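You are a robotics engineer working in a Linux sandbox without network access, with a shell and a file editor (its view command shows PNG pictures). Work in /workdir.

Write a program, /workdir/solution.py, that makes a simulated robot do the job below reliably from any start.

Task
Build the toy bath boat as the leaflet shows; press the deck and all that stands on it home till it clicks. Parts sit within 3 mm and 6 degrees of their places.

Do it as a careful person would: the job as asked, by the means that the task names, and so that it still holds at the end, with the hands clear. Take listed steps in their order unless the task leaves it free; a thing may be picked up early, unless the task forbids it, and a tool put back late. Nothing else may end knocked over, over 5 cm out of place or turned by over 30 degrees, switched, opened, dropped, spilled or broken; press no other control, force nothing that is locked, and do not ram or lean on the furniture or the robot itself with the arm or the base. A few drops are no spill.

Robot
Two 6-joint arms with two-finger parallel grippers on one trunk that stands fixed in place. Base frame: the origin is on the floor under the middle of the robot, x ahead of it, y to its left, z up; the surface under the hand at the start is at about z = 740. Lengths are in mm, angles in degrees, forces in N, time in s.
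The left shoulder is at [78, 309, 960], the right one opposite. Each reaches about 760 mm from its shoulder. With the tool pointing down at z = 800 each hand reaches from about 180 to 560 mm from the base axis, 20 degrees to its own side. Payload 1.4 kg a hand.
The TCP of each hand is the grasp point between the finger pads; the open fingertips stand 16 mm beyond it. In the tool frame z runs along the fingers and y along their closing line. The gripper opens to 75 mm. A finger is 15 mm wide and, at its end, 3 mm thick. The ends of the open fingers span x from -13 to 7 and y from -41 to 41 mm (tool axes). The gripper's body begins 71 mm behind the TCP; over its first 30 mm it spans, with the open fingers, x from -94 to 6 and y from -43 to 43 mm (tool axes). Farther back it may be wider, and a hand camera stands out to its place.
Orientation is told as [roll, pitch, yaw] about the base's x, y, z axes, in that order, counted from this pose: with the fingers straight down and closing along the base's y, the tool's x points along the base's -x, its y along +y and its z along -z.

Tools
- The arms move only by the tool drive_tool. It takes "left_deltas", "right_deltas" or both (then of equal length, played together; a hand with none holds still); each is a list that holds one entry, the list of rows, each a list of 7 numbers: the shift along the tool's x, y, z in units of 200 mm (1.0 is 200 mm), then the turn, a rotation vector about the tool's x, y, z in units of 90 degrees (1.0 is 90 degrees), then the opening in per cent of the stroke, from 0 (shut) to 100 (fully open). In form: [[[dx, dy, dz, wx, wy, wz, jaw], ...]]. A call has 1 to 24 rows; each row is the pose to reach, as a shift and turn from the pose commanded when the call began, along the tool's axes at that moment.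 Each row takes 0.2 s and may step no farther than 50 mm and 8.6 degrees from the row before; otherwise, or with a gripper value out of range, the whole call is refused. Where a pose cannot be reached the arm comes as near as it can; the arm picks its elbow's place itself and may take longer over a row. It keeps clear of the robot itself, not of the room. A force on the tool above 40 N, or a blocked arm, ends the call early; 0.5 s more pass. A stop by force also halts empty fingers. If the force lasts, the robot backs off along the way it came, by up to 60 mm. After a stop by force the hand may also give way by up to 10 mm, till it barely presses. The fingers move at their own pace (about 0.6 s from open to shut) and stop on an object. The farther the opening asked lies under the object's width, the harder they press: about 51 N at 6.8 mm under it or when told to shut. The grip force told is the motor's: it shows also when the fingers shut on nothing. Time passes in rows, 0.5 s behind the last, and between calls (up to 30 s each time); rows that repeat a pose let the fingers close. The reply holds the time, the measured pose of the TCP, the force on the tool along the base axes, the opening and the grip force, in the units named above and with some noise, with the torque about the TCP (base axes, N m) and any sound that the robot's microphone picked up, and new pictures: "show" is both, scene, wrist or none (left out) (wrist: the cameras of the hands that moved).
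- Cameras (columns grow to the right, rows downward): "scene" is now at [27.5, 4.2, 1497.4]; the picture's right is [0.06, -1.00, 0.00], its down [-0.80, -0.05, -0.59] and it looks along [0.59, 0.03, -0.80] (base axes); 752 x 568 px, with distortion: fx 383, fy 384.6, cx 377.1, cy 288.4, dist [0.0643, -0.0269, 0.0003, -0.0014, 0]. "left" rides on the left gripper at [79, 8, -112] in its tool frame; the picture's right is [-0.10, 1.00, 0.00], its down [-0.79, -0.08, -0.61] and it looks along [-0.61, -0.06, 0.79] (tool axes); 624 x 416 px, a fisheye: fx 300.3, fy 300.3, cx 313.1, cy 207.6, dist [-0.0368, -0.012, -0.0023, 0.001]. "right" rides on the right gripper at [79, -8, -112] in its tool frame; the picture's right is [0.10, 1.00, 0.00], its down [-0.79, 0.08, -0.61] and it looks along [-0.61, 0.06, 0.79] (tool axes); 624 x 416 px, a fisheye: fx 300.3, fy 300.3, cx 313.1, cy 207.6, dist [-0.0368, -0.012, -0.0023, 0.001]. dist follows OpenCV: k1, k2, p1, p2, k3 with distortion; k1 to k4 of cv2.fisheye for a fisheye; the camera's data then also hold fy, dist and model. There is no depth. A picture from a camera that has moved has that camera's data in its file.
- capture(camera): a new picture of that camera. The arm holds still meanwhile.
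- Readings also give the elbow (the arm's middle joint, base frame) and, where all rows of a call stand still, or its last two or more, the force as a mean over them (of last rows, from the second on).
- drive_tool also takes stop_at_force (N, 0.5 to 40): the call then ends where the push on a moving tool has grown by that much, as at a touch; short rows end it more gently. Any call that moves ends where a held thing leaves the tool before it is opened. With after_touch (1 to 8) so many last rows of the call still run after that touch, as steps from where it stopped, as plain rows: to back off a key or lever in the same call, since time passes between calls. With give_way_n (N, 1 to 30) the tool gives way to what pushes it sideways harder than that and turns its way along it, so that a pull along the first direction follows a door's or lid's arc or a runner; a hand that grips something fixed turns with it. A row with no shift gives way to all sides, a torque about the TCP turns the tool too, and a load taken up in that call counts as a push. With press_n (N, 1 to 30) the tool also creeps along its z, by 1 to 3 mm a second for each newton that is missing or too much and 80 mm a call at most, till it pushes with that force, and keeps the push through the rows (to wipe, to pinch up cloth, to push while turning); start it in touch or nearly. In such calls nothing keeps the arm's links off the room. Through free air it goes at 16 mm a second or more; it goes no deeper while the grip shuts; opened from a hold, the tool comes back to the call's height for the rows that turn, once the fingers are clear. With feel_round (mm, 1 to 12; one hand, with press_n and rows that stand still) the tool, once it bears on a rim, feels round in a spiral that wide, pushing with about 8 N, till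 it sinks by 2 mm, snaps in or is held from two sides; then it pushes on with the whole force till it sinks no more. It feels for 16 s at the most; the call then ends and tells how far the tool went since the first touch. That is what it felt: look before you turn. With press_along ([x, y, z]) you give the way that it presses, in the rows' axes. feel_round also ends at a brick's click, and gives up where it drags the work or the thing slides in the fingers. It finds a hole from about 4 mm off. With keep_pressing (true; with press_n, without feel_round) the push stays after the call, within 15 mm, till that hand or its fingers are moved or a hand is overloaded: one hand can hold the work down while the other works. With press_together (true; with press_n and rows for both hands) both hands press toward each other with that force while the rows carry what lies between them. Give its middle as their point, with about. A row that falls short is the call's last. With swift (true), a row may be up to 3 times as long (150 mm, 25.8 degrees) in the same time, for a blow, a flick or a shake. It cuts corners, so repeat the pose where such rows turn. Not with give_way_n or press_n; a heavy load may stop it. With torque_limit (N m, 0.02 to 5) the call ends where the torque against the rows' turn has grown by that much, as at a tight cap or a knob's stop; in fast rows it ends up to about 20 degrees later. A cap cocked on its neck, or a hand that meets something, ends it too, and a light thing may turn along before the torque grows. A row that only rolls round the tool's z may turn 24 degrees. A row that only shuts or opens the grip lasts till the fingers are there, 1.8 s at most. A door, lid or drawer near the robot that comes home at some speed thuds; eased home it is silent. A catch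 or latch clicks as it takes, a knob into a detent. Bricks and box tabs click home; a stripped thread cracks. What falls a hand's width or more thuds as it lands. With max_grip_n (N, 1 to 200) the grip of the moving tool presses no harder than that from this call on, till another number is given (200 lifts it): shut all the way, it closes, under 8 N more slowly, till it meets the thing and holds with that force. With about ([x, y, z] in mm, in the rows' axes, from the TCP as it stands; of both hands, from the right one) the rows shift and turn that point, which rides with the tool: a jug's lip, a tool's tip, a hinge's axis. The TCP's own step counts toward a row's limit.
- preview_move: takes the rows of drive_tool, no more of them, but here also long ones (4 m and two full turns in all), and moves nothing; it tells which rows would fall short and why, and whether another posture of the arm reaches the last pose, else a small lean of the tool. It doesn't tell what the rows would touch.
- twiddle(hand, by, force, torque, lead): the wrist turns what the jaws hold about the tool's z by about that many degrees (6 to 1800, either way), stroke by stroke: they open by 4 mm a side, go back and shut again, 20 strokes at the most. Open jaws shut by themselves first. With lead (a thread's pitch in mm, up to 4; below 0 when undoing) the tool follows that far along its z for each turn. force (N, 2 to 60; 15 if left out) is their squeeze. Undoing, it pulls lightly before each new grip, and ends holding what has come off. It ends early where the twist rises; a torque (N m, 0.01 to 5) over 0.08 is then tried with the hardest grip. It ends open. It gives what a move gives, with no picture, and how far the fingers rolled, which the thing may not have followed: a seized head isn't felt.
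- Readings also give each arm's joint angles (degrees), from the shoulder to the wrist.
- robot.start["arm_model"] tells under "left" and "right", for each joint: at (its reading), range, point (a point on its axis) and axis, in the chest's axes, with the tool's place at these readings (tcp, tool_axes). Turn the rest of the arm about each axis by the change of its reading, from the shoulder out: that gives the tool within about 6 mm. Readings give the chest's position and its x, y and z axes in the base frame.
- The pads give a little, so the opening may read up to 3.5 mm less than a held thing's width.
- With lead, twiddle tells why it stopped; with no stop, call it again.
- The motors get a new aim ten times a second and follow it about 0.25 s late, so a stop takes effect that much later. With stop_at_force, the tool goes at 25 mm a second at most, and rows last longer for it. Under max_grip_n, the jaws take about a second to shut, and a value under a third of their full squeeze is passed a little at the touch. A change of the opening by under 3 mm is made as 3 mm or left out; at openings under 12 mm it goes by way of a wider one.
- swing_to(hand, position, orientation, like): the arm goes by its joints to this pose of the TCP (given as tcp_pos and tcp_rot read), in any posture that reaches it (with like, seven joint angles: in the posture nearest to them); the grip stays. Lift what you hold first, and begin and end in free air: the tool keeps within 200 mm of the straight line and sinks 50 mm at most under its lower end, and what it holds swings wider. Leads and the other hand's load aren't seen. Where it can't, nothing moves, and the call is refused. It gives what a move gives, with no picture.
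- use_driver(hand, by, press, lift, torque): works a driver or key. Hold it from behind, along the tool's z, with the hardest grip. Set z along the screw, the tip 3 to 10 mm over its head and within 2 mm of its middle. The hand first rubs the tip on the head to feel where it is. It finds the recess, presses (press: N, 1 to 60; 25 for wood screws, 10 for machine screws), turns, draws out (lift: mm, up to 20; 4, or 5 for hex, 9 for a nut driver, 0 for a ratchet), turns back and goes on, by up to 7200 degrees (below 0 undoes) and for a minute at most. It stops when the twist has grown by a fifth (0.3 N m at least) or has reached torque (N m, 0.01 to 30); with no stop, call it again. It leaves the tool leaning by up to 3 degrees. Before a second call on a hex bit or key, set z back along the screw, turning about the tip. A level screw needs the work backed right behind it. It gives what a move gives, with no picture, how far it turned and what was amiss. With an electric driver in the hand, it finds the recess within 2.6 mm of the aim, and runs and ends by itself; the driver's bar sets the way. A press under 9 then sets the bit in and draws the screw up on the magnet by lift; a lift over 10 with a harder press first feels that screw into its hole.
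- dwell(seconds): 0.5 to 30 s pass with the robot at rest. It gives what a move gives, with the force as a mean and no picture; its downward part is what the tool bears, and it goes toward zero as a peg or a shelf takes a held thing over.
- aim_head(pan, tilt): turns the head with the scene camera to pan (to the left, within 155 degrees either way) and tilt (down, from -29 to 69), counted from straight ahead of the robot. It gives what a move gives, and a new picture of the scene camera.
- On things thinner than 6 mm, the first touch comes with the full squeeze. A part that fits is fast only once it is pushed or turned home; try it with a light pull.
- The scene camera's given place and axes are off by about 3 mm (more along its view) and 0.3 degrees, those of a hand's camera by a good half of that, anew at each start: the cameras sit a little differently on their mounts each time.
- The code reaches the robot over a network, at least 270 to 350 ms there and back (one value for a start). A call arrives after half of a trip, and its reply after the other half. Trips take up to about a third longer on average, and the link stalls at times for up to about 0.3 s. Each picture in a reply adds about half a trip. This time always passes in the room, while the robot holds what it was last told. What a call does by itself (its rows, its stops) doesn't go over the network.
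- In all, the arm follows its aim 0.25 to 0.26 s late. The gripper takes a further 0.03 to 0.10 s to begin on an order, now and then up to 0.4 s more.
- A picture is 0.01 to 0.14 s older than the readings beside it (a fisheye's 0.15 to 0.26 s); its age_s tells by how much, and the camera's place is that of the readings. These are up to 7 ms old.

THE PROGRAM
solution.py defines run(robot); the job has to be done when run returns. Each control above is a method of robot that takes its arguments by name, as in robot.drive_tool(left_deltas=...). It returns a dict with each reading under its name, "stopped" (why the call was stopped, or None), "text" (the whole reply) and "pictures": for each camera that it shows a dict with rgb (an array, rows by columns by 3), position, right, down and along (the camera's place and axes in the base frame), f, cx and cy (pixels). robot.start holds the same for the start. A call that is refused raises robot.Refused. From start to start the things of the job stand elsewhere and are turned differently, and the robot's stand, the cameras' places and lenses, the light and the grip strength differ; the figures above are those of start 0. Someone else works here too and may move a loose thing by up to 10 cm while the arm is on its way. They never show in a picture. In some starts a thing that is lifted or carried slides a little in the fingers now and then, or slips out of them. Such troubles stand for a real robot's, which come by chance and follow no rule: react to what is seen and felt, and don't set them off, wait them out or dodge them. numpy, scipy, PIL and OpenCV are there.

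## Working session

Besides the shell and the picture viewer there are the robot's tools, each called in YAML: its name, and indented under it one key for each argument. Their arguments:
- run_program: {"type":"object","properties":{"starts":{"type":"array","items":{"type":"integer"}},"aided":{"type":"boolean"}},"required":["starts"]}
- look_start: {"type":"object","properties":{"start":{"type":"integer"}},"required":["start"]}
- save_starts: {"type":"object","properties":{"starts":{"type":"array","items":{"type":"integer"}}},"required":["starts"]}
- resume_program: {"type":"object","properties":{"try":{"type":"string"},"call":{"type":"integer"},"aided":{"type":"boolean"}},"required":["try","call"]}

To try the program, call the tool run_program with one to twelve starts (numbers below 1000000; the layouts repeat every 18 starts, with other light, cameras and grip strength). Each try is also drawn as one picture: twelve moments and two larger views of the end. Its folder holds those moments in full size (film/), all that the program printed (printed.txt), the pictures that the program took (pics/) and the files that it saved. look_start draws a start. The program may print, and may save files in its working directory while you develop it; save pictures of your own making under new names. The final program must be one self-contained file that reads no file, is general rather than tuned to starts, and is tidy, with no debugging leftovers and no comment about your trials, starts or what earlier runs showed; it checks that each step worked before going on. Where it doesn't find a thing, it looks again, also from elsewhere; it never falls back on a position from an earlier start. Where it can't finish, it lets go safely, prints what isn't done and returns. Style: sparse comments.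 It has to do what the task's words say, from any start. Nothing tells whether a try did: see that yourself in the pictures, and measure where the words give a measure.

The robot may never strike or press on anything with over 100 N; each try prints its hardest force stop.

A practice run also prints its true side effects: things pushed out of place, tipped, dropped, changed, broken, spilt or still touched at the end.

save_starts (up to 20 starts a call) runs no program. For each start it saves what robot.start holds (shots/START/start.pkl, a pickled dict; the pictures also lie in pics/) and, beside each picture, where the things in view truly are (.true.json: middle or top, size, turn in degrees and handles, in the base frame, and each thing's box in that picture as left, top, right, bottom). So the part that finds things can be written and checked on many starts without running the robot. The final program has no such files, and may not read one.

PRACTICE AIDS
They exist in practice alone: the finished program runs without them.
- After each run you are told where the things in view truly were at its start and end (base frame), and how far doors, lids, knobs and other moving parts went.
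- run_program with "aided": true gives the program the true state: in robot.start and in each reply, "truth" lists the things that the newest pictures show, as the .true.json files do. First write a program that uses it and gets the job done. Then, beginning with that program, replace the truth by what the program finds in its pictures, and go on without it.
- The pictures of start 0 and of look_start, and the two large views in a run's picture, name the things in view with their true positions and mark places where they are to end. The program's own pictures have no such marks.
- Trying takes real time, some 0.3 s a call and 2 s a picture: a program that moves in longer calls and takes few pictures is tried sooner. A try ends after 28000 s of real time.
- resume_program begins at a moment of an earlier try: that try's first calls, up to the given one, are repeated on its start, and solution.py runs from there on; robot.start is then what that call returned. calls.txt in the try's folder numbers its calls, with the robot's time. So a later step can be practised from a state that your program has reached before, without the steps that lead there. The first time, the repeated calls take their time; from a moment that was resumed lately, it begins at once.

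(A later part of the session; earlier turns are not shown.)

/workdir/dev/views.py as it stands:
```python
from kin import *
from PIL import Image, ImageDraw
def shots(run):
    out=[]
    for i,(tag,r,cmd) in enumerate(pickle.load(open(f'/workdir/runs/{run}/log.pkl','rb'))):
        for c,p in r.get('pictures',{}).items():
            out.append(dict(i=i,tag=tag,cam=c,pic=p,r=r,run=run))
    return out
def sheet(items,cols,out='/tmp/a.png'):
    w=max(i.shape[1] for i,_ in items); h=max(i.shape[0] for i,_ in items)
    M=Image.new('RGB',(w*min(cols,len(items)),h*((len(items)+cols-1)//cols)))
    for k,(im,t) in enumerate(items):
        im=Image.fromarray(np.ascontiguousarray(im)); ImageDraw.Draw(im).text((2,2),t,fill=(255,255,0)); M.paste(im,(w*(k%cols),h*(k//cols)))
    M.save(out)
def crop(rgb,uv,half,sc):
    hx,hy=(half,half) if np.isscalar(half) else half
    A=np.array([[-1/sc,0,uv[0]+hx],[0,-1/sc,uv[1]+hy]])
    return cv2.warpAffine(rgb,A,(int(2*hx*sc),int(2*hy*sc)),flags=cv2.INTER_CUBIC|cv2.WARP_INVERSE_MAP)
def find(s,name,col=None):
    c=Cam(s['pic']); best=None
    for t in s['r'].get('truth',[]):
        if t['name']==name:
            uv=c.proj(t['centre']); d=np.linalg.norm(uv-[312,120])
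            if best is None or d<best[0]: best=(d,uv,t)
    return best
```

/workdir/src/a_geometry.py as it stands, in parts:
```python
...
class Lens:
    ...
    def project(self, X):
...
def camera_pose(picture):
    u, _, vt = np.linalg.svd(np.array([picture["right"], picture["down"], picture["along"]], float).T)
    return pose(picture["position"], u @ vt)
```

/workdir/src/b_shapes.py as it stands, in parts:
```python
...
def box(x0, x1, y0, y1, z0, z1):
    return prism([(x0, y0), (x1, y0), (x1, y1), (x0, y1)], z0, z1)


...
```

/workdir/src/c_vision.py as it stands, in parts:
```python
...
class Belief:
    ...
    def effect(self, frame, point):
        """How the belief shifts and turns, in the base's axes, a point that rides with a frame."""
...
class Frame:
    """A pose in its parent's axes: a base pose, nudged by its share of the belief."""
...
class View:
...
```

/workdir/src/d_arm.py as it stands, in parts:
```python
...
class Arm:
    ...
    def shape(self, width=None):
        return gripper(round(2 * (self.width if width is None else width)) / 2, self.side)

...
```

View /workdir/runs/010_start10/film.png

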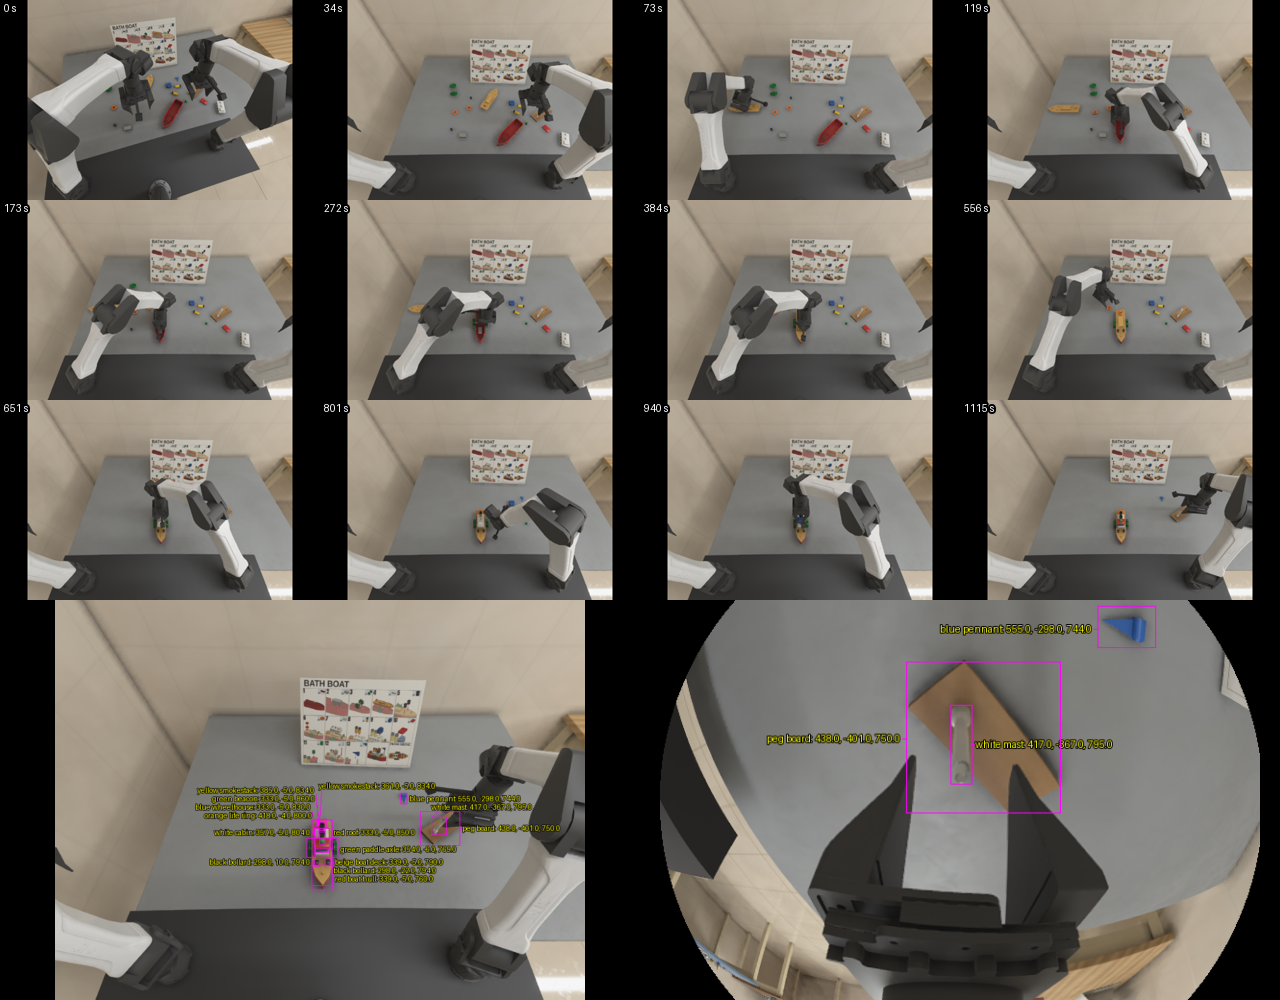

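```bash
cd /workdir
cat > dev/ov.py <<'E'
import sys,cv2,numpy as np,glob
from views import sheet
run=glob.glob('/workdir/runs/'+sys.argv[1]+'*')[0]; box=eval(sys.argv[2]); it=[]
for n in sys.argv[3:]:
    im=cv2.imread(f'{run}/ov/{int(n):04d}.jpg')[:,:,::-1]
    it.append((im[box[1]:box[3],box[0]:box[2]] if box else im,n))
sheet(it,max(1,min(len(it),1900//it[0][0].shape[1])))
E
sed -n '/^PICK deck call 178/,/DONE deck/p' runs/010_start10/printed.txt | cut -c1-200; cd dev; python ov.py 010 330,200,930,832 190 194 196 210
```

```text
PICK deck call 178 t=284.5 left at[474.5 378.6 756.8] z-axis[ 0. -0. -1.] q[ -3.   44.3  92.9  42.7  89.9 -93.1] pad(0.4, 0.0, 10.5) open 40.4 -> [343.8   0.7 771.9] q[41.4 48.8 76.5 54.8 90.3 41.8]
  look 180 left  
  settle 182 miss 0.7
  look 183 left  
  settle 186 miss 0.9
  look 189 left hull=0.9 deck*=0.9  held [ 0.2 -0.1  0.3  0.4  0.2  0.2] sd[0.4 0.1 0.2 0.4 0.3 0.1] true-est [ 1.5 -3.7  0.5] tilt 0
  width 27.0
FIT deck
  look 193 left deck*=1.0 mast=0.0  held [ 0.2 -0.1  0.3  0.3  0.3  0.2] sd[0.3 0.1 0.2 0.3 0.2 0.1] true-est [ 0.3 -0.8 -0.5] tilt 1
  settle 195 miss 1.0
  look 196 left deck*=0.9 mast=0.0  held [ 0.2 -0.1  0.2  0.3  0.4  0.2] sd[0.2 0.1 0.2 0.3 0.2 0.1] true-est [ 0.1 -1.  -0.5] tilt 1
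  settle 198 miss 0.3
  lower 201 left 10.7 F[-1.   0.9  2.3] lead[ 0.5 -0.6 -7.4] at[ 0.2 -0.3  9.7 -0.1 -0.1 -0.1]
  press 202 6 F[0.9 1.5 4.7] lead[ -1.3   5.  -15.3] at[ 0.4 -0.3  8.8 -0.2  0.  -0.1]
  press 203 12 F[ 3.3  0.1 12. ] lead[ -3.   10.8 -30.6] at[ 1.5  0.3  7.3 -0.  -0.3 -0. ]
  press 204 18 F[ 0.9 -0.1 16. ] lead[ -6.5  15.1 -43.8] at[ 1.4 -0.9  3.1 -0.  -0.5  0.1]
   !! call 205 None ['heard: snap']
  press 205 24 F[ 0.1  0.2 23. ] lead[-10.3  22.7 -59.6] at[ 0.3 -0.9 -0.6 -0.1 -0.3  0.1]
  press 206 30 F[-1.1  0.9 29.5] lead[-12.2  28.4 -76.2] at[ 2.  -2.5 -2.6 -0.4 -0.6  0.1]
  press 207 1.0 F[-0.2  0.4  1.7] lead[-1.6  3.1 -7.2] at[ 0.3  0.3  2.   0.5 -0.1  0. ]
  look 210 left axle=0.4 mast=0.0 
  DONE deck true-est [ 0.1 -1.3  0.7] z [773.0, 807.0] tilt 0 yaw -179.0 hull [342.0, -4.0, 760.0] -179.0 est [342.2  -2.6 760.2][ WARN:0@0.288] global loadsave.cpp:275 findDecoder imread_('/workdir/runs/010_start10/ov/0190.jpg'): can't open/read file: check file path/integrity
Traceback (most recent call last):
  File "/workdir/dev/ov.py", line 5, in <module>
    im=cv2.imread(f'{run}/ov/{int(n):04d}.jpg')[:,:,::-1]
       ~~~~~~~~~~~~~~~~~~~~~~~~~~~~~~~~~~~~~~~~^^^^^^^^^^
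TypeError: 'NoneType' object is not subscriptable
```

```bash
cd /workdir/dev; python ov.py 010 330,200,930,832 193 196 210; ls ../runs/010_start10/pics | head -8
```

```text
000_left.json
000_left.png
000_right.json
000_right.png
000_scene.json
000_scene.png
001_left.json
001_left.png
```

View /tmp/a.png

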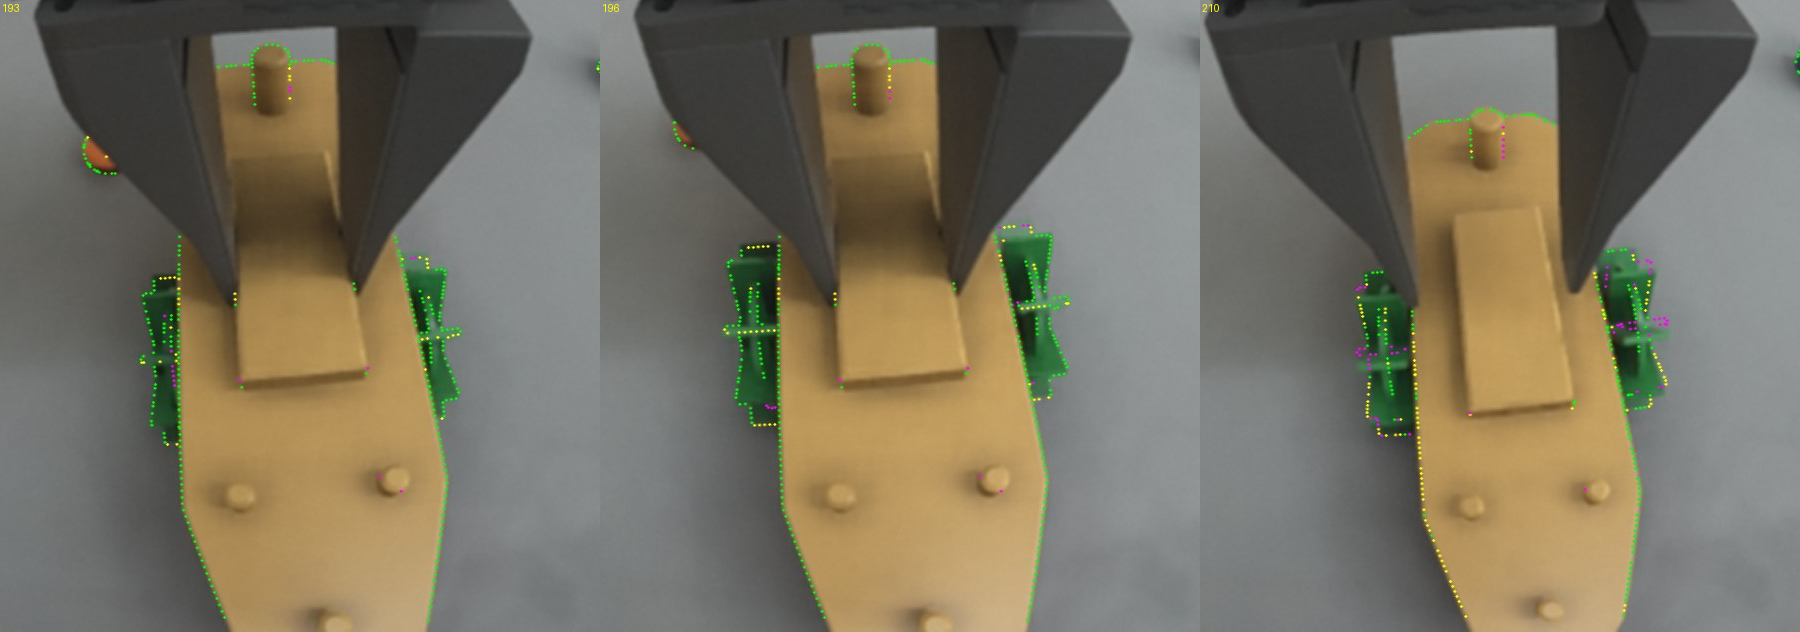

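```bash
cd /workdir/dev
cat > t8.py <<'E'
from truth import *; from draw import *
it=[]
for s in range(18):
    st=pickle.load(open(f'../shots/{s}/start.pkl','rb')); pic=st['pictures']['scene']; v=View(pic,Frame(camera_pose(pic)))
    xx,yy=np.meshgrid(np.arange(1050,50,-5),np.arange(900,-900,-5),indexing='ij')
    im=cv2.remap(pic['rgb'],v.project(np.stack([xx,yy,np.full_like(xx,740)],-1)).astype(np.float32),None,cv2.INTER_LINEAR)
    for x in (200,800): im[(1050-x)//5,::3]=(255,0,0)
    for y in (-600,0,600): im[::3,(900-y)//5]=(255,0,0)
    it.append((im,str(s)))
sheet(it,5)
E
python t8.py
```

```text
(no output)
```

View /tmp/a.png

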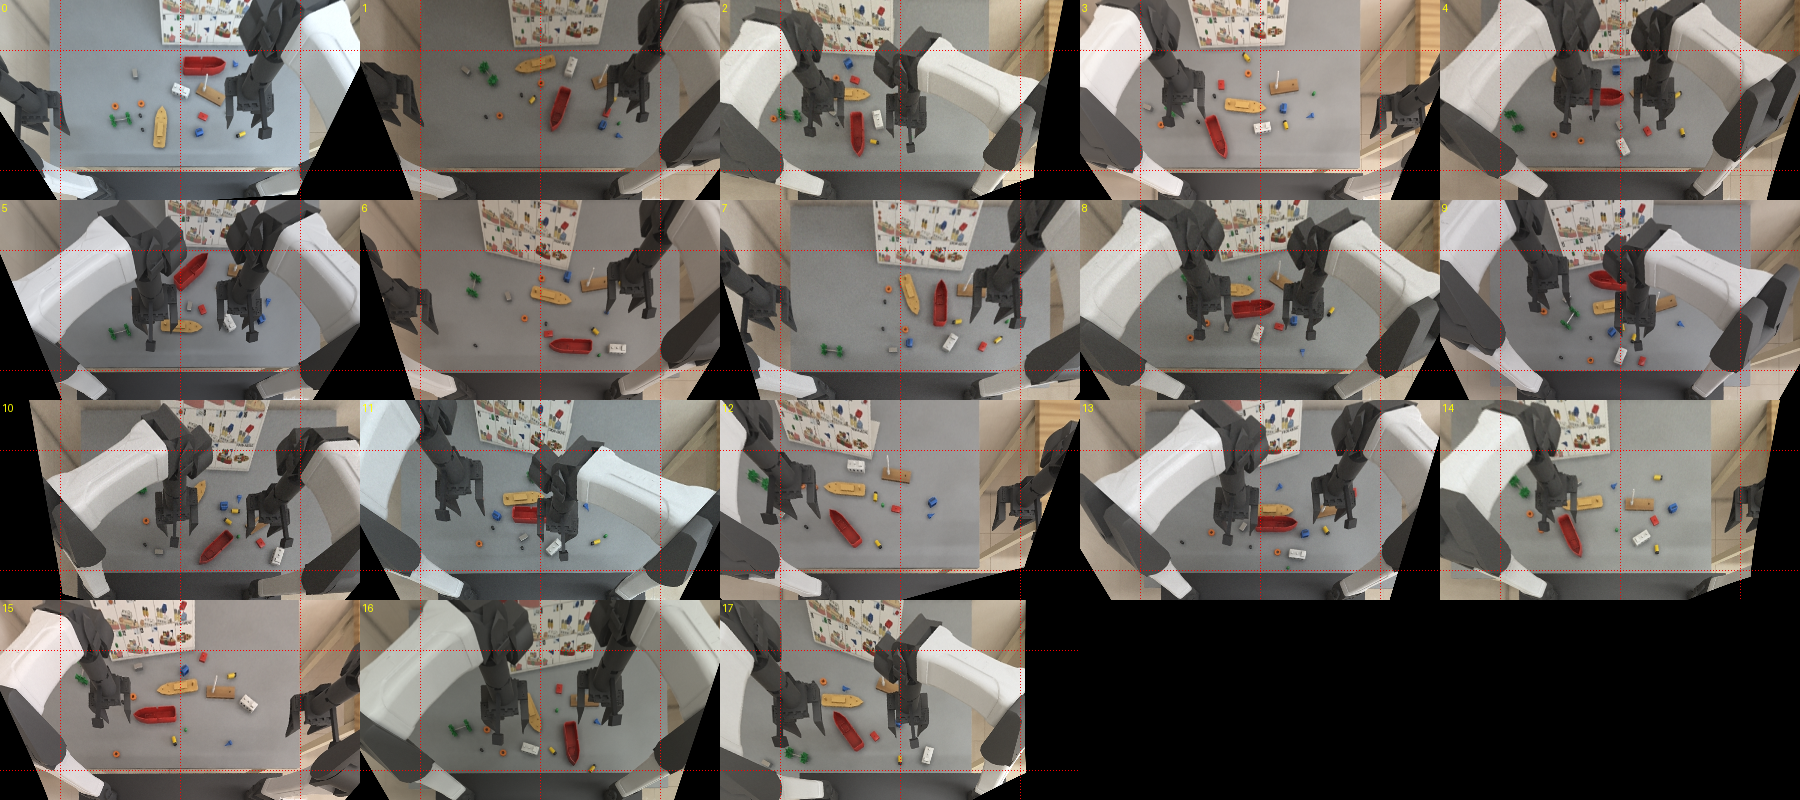

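```bash
cd /workdir && wc -l src/*.py dev/*.py && cat build.py
```

```text
   148 src/a_geometry.py
   205 src/b_shapes.py
   303 src/c_vision.py
   114 src/d_arm.py
   116 src/e_parts.py
   158 src/f_rig.py
   116 src/g_plan.py
   155 src/h_job.py
    70 dev/ba.py
    32 dev/draw.py
    35 dev/errfit.py
    15 dev/exp1.py
    25 dev/fake.py
    37 dev/geo.py
    46 dev/grip.py
    39 dev/kin.py
    23 dev/kin0.py
     4 dev/lib.py
    41 dev/models.py
    16 dev/mont.py
    33 dev/mv.py
   237 dev/old_vision.py
     2 dev/oldlib.py
     7 dev/ov.py
    61 dev/spy.py
    16 dev/t1.py
    20 dev/t2.py
    33 dev/t3.py
    11 dev/t4.py
    13 dev/t5.py
     9 dev/t6.py
    24 dev/t7.py
    10 dev/t8.py
    29 dev/truth.py
    25 dev/views.py
  2228 total
import glob,sys
s=''.join(open(f).read() for f in sorted(glob.glob('/workdir/src/[a-z]_*.py')))
for a in sys.argv[1:]: s+='\n\n'+(open(f'/workdir/dev/{a}.py').read() if '=' not in a else a)
open('/workdir/solution.py','w').write(s); compile(s,'s','exec'); print(len(s.split('\n')),'lines')
```

```bash
cd /workdir && cat src/a_geometry.py src/b_shapes.py
```

```text
"""Builds the toy bath boat: finds the parts by fitting their shapes to the pictures and presses them home in the leaflet's order."""
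import collections
import functools

import cv2
import numpy as np
from scipy import ndimage
from scipy.spatial import ConvexHull
from scipy.spatial.transform import Rotation

TABLE = 740.0
HANDS = ("left", "right")
UP = np.array([0.0, 0.0, 1.0])
TOOL_DOWN = np.diag([-1.0, 1.0, -1.0])


# ---------------------------------------------------------------- geometry

def rot(axis, degrees):
    c, s = np.cos(np.radians(degrees)), np.sin(np.radians(degrees))
    i, j = {"x": (1, 2), "y": (2, 0), "z": (0, 1)}[axis]
    R = np.eye(3)
    R[i, i], R[i, j], R[j, i], R[j, j] = c, -s, s, c
    return R


def pose(p=(0, 0, 0), R=None):
    T = np.eye(4)
    T[:3, 3] = p
    if R is not None:
        T[:3, :3] = R
    return T


def inv(T):
    return pose(-T[:3, :3].T @ T[:3, 3], T[:3, :3].T)


def apply(T, X):
    return np.asarray(X, float) @ T[:3, :3].T + T[:3, 3]


def unit(v):
    return v / (np.linalg.norm(v, axis=-1, keepdims=True) + 1e-12)


def turn(w):
    return Rotation.from_rotvec(w).as_matrix()


def rotvec(R):
    return Rotation.from_matrix(R).as_rotvec()


def nudge(T, d):
    """Shifts T by d[:3] and turns it about its own origin by d[3:], both in the parent's axes."""
    return pose(T[:3, 3] + d[:3], turn(d[3:]) @ T[:3, :3])


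def gap(A, B):
    """The nudge that takes B to A."""
    return np.r_[A[:3, 3] - B[:3, 3], rotvec(A[:3, :3] @ B[:3, :3].T)]


def shifted(T, d):
    return pose(T[:3, 3] + d, T[:3, :3])


def heading(v):
    return np.degrees(np.arctan2(v[1], v[0]))


def wrap(a, period=360.0):
    return (a + period / 2) % period - period / 2


def angle(a, b):
    return np.degrees(np.arccos(np.clip(unit(a) @ unit(b), -1, 1)))


def spread(*sigmas):
    """Covariance from three standard deviations in mm and three in degrees."""
    return np.diag(np.r_[sigmas[:3], np.radians(sigmas[3:])] ** 2)


def lever(r):
    """Takes a small shift and turn of one point of a body to those of the point r from it."""
    A = np.eye(6)
    A[:3, 3:] = np.cross(np.eye(3), r).T
    return A


def between(A, B, mm, degrees):
    """Poses in even steps from A (left out) to B."""
    d = gap(B, A)
    n = int(np.ceil(max(np.linalg.norm(d[:3]) / mm, np.degrees(np.linalg.norm(d[3:])) / degrees, 1e-6)))
    return [nudge(A, d * (k + 1) / n) for k in range(n)]


class Lens:
    def __init__(self, picture):
        self.f = np.array([picture["f"], picture.get("fy", picture["f"])])
        self.c = np.array([picture["cx"], picture["cy"]])
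        self.k = np.r_[picture.get("dist", []), np.zeros(5)][:5]
        self.fisheye = picture.get("model") == "fisheye"

    def _stretch(self, t2):
        k = self.k
        return 1 + t2 * (k[0] + t2 * (k[1] + t2 * (k[2] + t2 * k[3])))

    def _distort(self, x, y):
        k, r2 = self.k, np.minimum(x * x + y * y, 2.6)
        g = 1 + r2 * (k[0] + r2 * (k[1] + r2 * k[4]))
        return np.stack([x * g + 2 * k[2] * x * y + k[3] * (r2 + 2 * x * x),
                         y * g + 2 * k[3] * x * y + k[2] * (r2 + 2 * y * y)], -1)

    def project(self, X):
        if self.fisheye:
            r = np.hypot(X[..., 0], X[..., 1]) + 1e-9
            t = np.arctan2(r, X[..., 2])
            xy = X[..., :2] * (t * self._stretch(np.minimum(t * t, 2.0)) / r)[..., None]
        else:
            z = np.maximum(X[..., 2], 1.0)
            xy = self._distort(X[..., 0] / z, X[..., 1] / z)
        return xy * self.f + self.c

    def rays(self, uv):
        xy = (np.asarray(uv, float) - self.c) / self.f
        if self.fisheye:
            r = np.hypot(xy[..., 0], xy[..., 1]) + 1e-9
            t = r
            for _ in range(6):
                t = r / self._stretch(np.minimum(t * t, 2.0))
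            return np.concatenate([xy * (np.sin(t) / r)[..., None], np.cos(t)[..., None]], -1)
        n = xy
        for _ in range(8):
            n = n + xy - self._distort(n[..., 0], n[..., 1])
        return unit(np.concatenate([n, np.ones_like(n[..., :1])], -1))

    def slope(self, X):
        """Pixels per mm along the camera's axes, N x 2 x 3."""
        return np.stack([self.project(X + e * 0.05) - self.project(X - e * 0.05) for e in np.eye(3)], -1) * 10


def camera_pose(picture):
    u, _, vt = np.linalg.svd(np.array([picture["right"], picture["down"], picture["along"]], float).T)
    return pose(picture["position"], u @ vt)


# ---------------------------------------------------------------- shapes

def prism(outline, z0, z1):
    return np.array([(x, y, z) for z in (z0, z1) for x, y in outline], float)


def box(x0, x1, y0, y1, z0, z1):
    return prism([(x0, y0), (x1, y0), (x1, y1), (x0, y1)], z0, z1)


def lathe(profile, x=0.0, y=0.0, sides=24):
    a = np.arange(sides) * 2 * np.pi / sides
    return np.concatenate([np.c_[x + r * np.cos(a), y + r * np.sin(a), np.full(sides, z)] for r, z in profile])


def peg(x, y, r, z0, z1, bevel):
    return lathe([(r, z0), (r, z1 - bevel), (r - bevel, z1)], x, y, 16)


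def plug(x, a, b, z0, z1, bevel):
    return np.r_[box(x - a, x + a, -b, b, z0, z1 - bevel),
                 box(x - a + bevel, x + a - bevel, bevel - b, b - bevel, z1, z1)[:4]]


def soft_box(a, b, z0, z1, r, r_low=None):
    points = []
    for z, sign, rz in ((z0, -1, r if r_low is None else r_low), (z1, 1, r)):
        for e in np.radians([0, 30, 60, 90]):
            for k, (sx, sy) in enumerate(((1, 1), (-1, 1), (-1, -1), (1, -1))):
                for t in np.radians(90 * k + np.array([0, 30, 60, 90])):
                    out = r - rz + rz * np.cos(e)
                    points.append((sx * (a - r) + out * np.cos(t), sy * (b - r) + out * np.sin(t),
                                   z + sign * rz * (np.sin(e) - 1)))
    return np.array(points)


def inset(outline, d):
    P = np.array(outline, float)
    n = unit(np.roll(P, -1, 0) - P) @ [[0, 1], [-1, 0]]
    m = np.roll(n, 1, 0)
    return P + d * (n + m) / (1 + (n * m).sum(1))[:, None]


def across(points):
    return points[:, [0, 2, 1]]


class Shape:
    """A union of convex solids, each with its paint, and points sampled along their edges."""

    def __init__(self, solids, step=1.5):
        self.solids = solids
        self.planes, self.balls, rows, first = [], [], [], 0
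        for index, (points, _) in enumerate(solids):
            hull = ConvexHull(points)
            eq = hull.equations
            self.planes.append(eq[np.unique(eq.round(4), axis=0, return_index=True)[1]])
            middle = (points.min(0) + points.max(0)) / 2
            self.balls.append(np.r_[middle, np.linalg.norm(points - middle, axis=1).max()])
            for f, (corners, neighbours) in enumerate(zip(hull.simplices, hull.neighbors)):
                for k, g in enumerate(neighbours):
                    i, j = np.delete(corners, k)
                    if g > f and eq[f, :3] @ eq[g, :3] < 0.9995:
                        n = max(1, int(round(np.linalg.norm(points[i] - points[j]) / step)))
                        rows += [(index, first + i, first + j, (m + 0.5) / n, *eq[f, :3], *eq[g, :3]) for m in range(n)]
            first += len(points)
        rows = np.array(rows)
        self.balls = np.array(self.balls)
        self.corners = np.concatenate([points for points, _ in solids])
        self.paints = np.array([PAINTS.index(paint) for _, paint in solids])
        self.owner, self.ends, self.along = rows[:, 0].astype(int), rows[:, 1:3].astype(int), rows[:, 3:4]
        a, b = self.corners[self.ends[:, 0]], self.corners[self.ends[:, 1]]
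        self.points, self.tangents = a + (b - a) * self.along, unit(b - a)
        self.faces = rows[:, 4:].reshape(-1, 2, 3)
        self.sharp = (self.faces[:, 0] * self.faces[:, 1]).sum(1) < 0.4
        self.low, self.high = self.corners.min(0), self.corners.max(0)
        self.middle = (self.low + self.high) / 2
        self.radius = np.linalg.norm(self.corners - self.middle, axis=1).max()
        self.boxes = [(points.min(0), points.max(0)) for points, _ in solids]
        self.extremes = self.corners[ConvexHull(self.corners).vertices]
        probes = np.r_[self.extremes, self.corners, self.points]
        self.probes = probes[np.unique(np.floor(probes / 2.5), axis=0, return_index=True)[1]]

    def cast(self, origin, rays):
        """Depth, paint and surface normal where each ray first meets the shape."""
        depth, paint, normal = np.full(len(rays), np.inf), np.zeros(len(rays), int), np.zeros((len(rays), 3))
        to = self.balls[:, :3] - origin
        near = (to * to).sum(1) - np.maximum(rays @ to.T, 0) ** 2 < self.balls[:, 3] ** 2 + 0.1
        for index in np.flatnonzero(near.any(0)):
            which, planes = np.flatnonzero(near[:, index]), self.planes[index]
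            rate = rays[which] @ planes[:, :3].T
            rate[rate == 0] = 1e-12
            t = -(planes[:, :3] @ origin + planes[:, 3]) / rate
            entries = np.where(rate < 0, t, -np.inf)
            face = entries.argmax(1)
            enter = entries[np.arange(len(which)), face]
            hit = (enter < np.where(rate > 0, t, np.inf).min(1)) & (enter > 0) & (enter < depth[which])
            which = which[hit]
            depth[which], paint[which], normal[which] = enter[hit], self.paints[index], planes[face[hit], :3]
        return depth, paint, normal

    def distance(self, X, limit):
        """How far the nearest of the points is from the shape (below zero inside), up to the limit."""
        X = X[((X > self.low - limit) & (X < self.high + limit)).all(1)]
        for planes, (low, high) in zip(self.planes, self.boxes) if len(X) else ():
            near = X[((X > low - limit) & (X < high + limit)).all(1)]
            if len(near):
                limit = min(limit, (near @ planes[:, :3].T + planes[:, 3]).max(1).min())
        return limit


# Colours as seen when the table is scaled to (1, 1, 1).
COLOURS = {
    "table": (0.93, 0.93, 0.93), "red": (1.0, 0.32, 0.29), "beige": (1.25, 0.98, 0.58), "white": (1.42, 1.4, 1.37),
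    "black": (0.36, 0.36, 0.34), "green": (0.31, 0.7, 0.38), "blue": (0.38, 0.6, 0.98), "yellow": (1.45, 1.18, 0.38),
    "orange": (1.25, 0.68, 0.35), "steel": (0.92, 0.92, 0.9), "wood": (1.1, 0.82, 0.55), "finger": (0.44, 0.43, 0.42),
    "glass": (0.3, 0.37, 0.5),
}
PAINTS = list(COLOURS)



def clearance(a, A, b, B, limit):
    """The gap between shape a at pose A and shape b at pose B, up to the limit."""
    T = inv(A) @ B
    if np.linalg.norm(apply(T, b.middle) - a.middle) > a.radius + b.radius + limit:
        return limit
    return b.distance(apply(inv(T), a.probes), a.distance(apply(T, b.probes), limit))


def painted(paint, *solids):
    return [(points, paint) for points in solids]


HULL_OUTLINE = np.array([(-102.3, -19.8), (-94.4, -29), (43.2, -29), (78.5, -18.9), (103.4, 0),
                         (78.5, 18.9), (43.2, 29), (-94.4, 29), (-102.3, 19.8)])


def hull_solids():
    outer, inner = HULL_OUTLINE, inset(HULL_OUTLINE, 2.9)
    solids = [prism(outer, 0, 3)]
    solids += [prism([outer[i - 1], outer[i], inner[i], inner[i - 1]], 0, 40) for i in (0, 1, 3, 4, 5, 6, 8)]
    for s, aft, fore in ((-1, 1, 2), (1, 7, 6)):
        solids += [prism([outer[i], inner[i], (x, 26.1 * s), (x, 29 * s)], 0, 40) for i, x in ((aft, -17.9), (fore, -10.3))]
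        solids += [box(-17.9, -10.3, 26.1 * s, 29 * s, 0, 26.1), box(7.2, 49.2, 11.9 * s, 14.4 * s, 0, 9.6),
                   box(28.2 + 21 * s, 28.2 + 23.5 * s, -14.4, 14.4, 0, 9.6)]
    return painted("red", *solids)


def axle_solids():
    solids = painted("steel", across(lathe([(2.5, -33), (2.5, 33)], sides=12)))
    for s in (-1, 1):
        solids += painted("green", across(lathe([(22, 36.9 * s), (22, 38.9 * s)])),
                          across(lathe([(8.7, 31 * s), (8.7, 44.8 * s)], sides=12)),
                          *[box(-26.9, 26.9, 31 * s, 44.8 * s, -0.9, 0.9) @ rot("y", 22.5 + 45 * k).T for k in range(4)])
    return solids


def ring_solids():
    section = ((6.6, 1), (7.6, 0), (13.8, 0), (16, 2.2), (16, 6.8), (13.8, 9), (7.6, 9), (6.6, 8))
    return painted("orange", *[np.array([(r * np.cos(t), r * np.sin(t), z) for t in np.radians([a, a + 18]) for r, z in section])
                               for a in range(0, 360, 18)])


# Each part upright, its origin under its middle (the axle's on its axis), x toward the bow.
SHAPES = {name: Shape(solids) for name, solids in {
    "hull": hull_solids(),
    "ballast": painted("steel", box(-20, 20, -11, 11, 0, 18)),
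    "axle": axle_solids(),
    "deck": painted("beige", prism(inset(HULL_OUTLINE, 3.8), 0, 8), prism(HULL_OUTLINE, 8, 12.4),
                    plug(-17.1, 33.2, 14.2, 11, 20.8, 1), peg(-79.5, 0, 5.7, 11, 33.6, 1), peg(72.4, 0, 2.9, 11, 23.4, 0.8),
                    peg(42.2, 16.1, 2.9, 11, 19.4, 0.8), peg(42.2, -16.1, 2.9, 11, 19.4, 0.8)),
    "bollard": painted("black", lathe([(6.3, 0), (6.3, 13)]), lathe([(7.5, 12), (7.5, 14.5), (5, 15.7), (2, 16)])),
    "ring": ring_solids(),
    "cabin": painted("white", soft_box(40, 20, 0, 27.9, 2.6, 1), peg(-28.2, 0, 4.9, 27, 36.1, 1),
                     peg(-4.1, 0, 4.9, 27, 36.1, 1), plug(24.2, 7.9, 12.1, 27, 35.8, 1))
    + painted("glass", *[across(lathe([(4, -20.1), (4, 20.1)], x, 16.4, 16)) for x in (-27.2, -9.1, 9.1, 27.2)]),
    "stack": painted("yellow", lathe([(9, 0), (9, 29)])) + painted("black", lathe([(9, 29), (9, 40)])),
    "wheelhouse": painted("blue", soft_box(13, 18, 0, 25.5, 2.3, 1), plug(0, 7.5, 11.7, 24, 32, 1))
    + painted("glass", box(0, 13.1, -12.8, 12.8, 12.7, 21.3), box(-9, 9, -18.1, 18.1, 12.7, 21.3)),
    "roof": painted("red", soft_box(15, 22, 0, 10.4, 3.7, 1), peg(0, 0, 2.8, 9, 19, 0.8)),
    "beacon": painted("green", lathe([(7.5, 0)] + [(7.5 * np.cos(e), 10.5 + 7.5 * np.sin(e)) for e in np.radians(range(0, 81, 20))])),
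    "mast": painted("white", lathe([(7, 0), (7, 16.9), (4.7, 19.9)]), lathe([(4.7, 5), (4.7, 80.2)]), peg(0, 0, 3.1, 79, 90, 0.8)),
    "pennant": painted("blue", lathe([(6, 0), (6, 19), (4, 21)]), across(prism([(-5, 1.5), (-5, 19.5), (-34.3, 10.6)], -0.8, 0.8))),
    "board": painted("wood", box(-65, 65, -25, 25, 0, 10)),
}.items()}

FINGERTIP = 15.5
FINGER_SECTIONS = ((FINGERTIP, -5.9, 6.7, 2.8, 0.1), (-10.8, -27.7, 6.5, 7.6, 0.6),
                   (-46.6, -65.3, 6.1, 23, 4.3), (-60.8, -65.3, 6.1, 26.3, 4.3))


@functools.lru_cache(maxsize=None)
def gripper(width, side, whole=True):
    """The gripper at an opening, in the tool's axes; its fingers alone unless whole."""
    solids, h = [box(-9, 11.5, width / 2 - 34.6, width / 2 + 20, -72.8, -66.3)], width / 2
    for s in (-1, 1):
        cuts = [np.array([(back, s * (h + relief), z), (front, s * h, z), (front, s * (h + thick), z), (back, s * (h + relief + 3), z)])
                for z, back, front, thick, relief in FINGER_SECTIONS]
        solids += [np.concatenate(cuts[:2]), np.concatenate(cuts[1:])]
    if whole:
        solids += [box(-96, 6, -44, 44, -86, -69), box(-97, -64, -h - 8, h + 8, -70, -46), lathe([(33, -210), (33, -85)], -44, 0, 12),
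                   box(-15, 70, 0, 14, -124, -112), box(78, 96, -7, 23, -138, -112), box(62, 82, -7, 23, -130, -114)]
    return Shape(painted("finger", *[points * [1, side, 1] for points in solids]), 4.0 if whole else 1.5)
```

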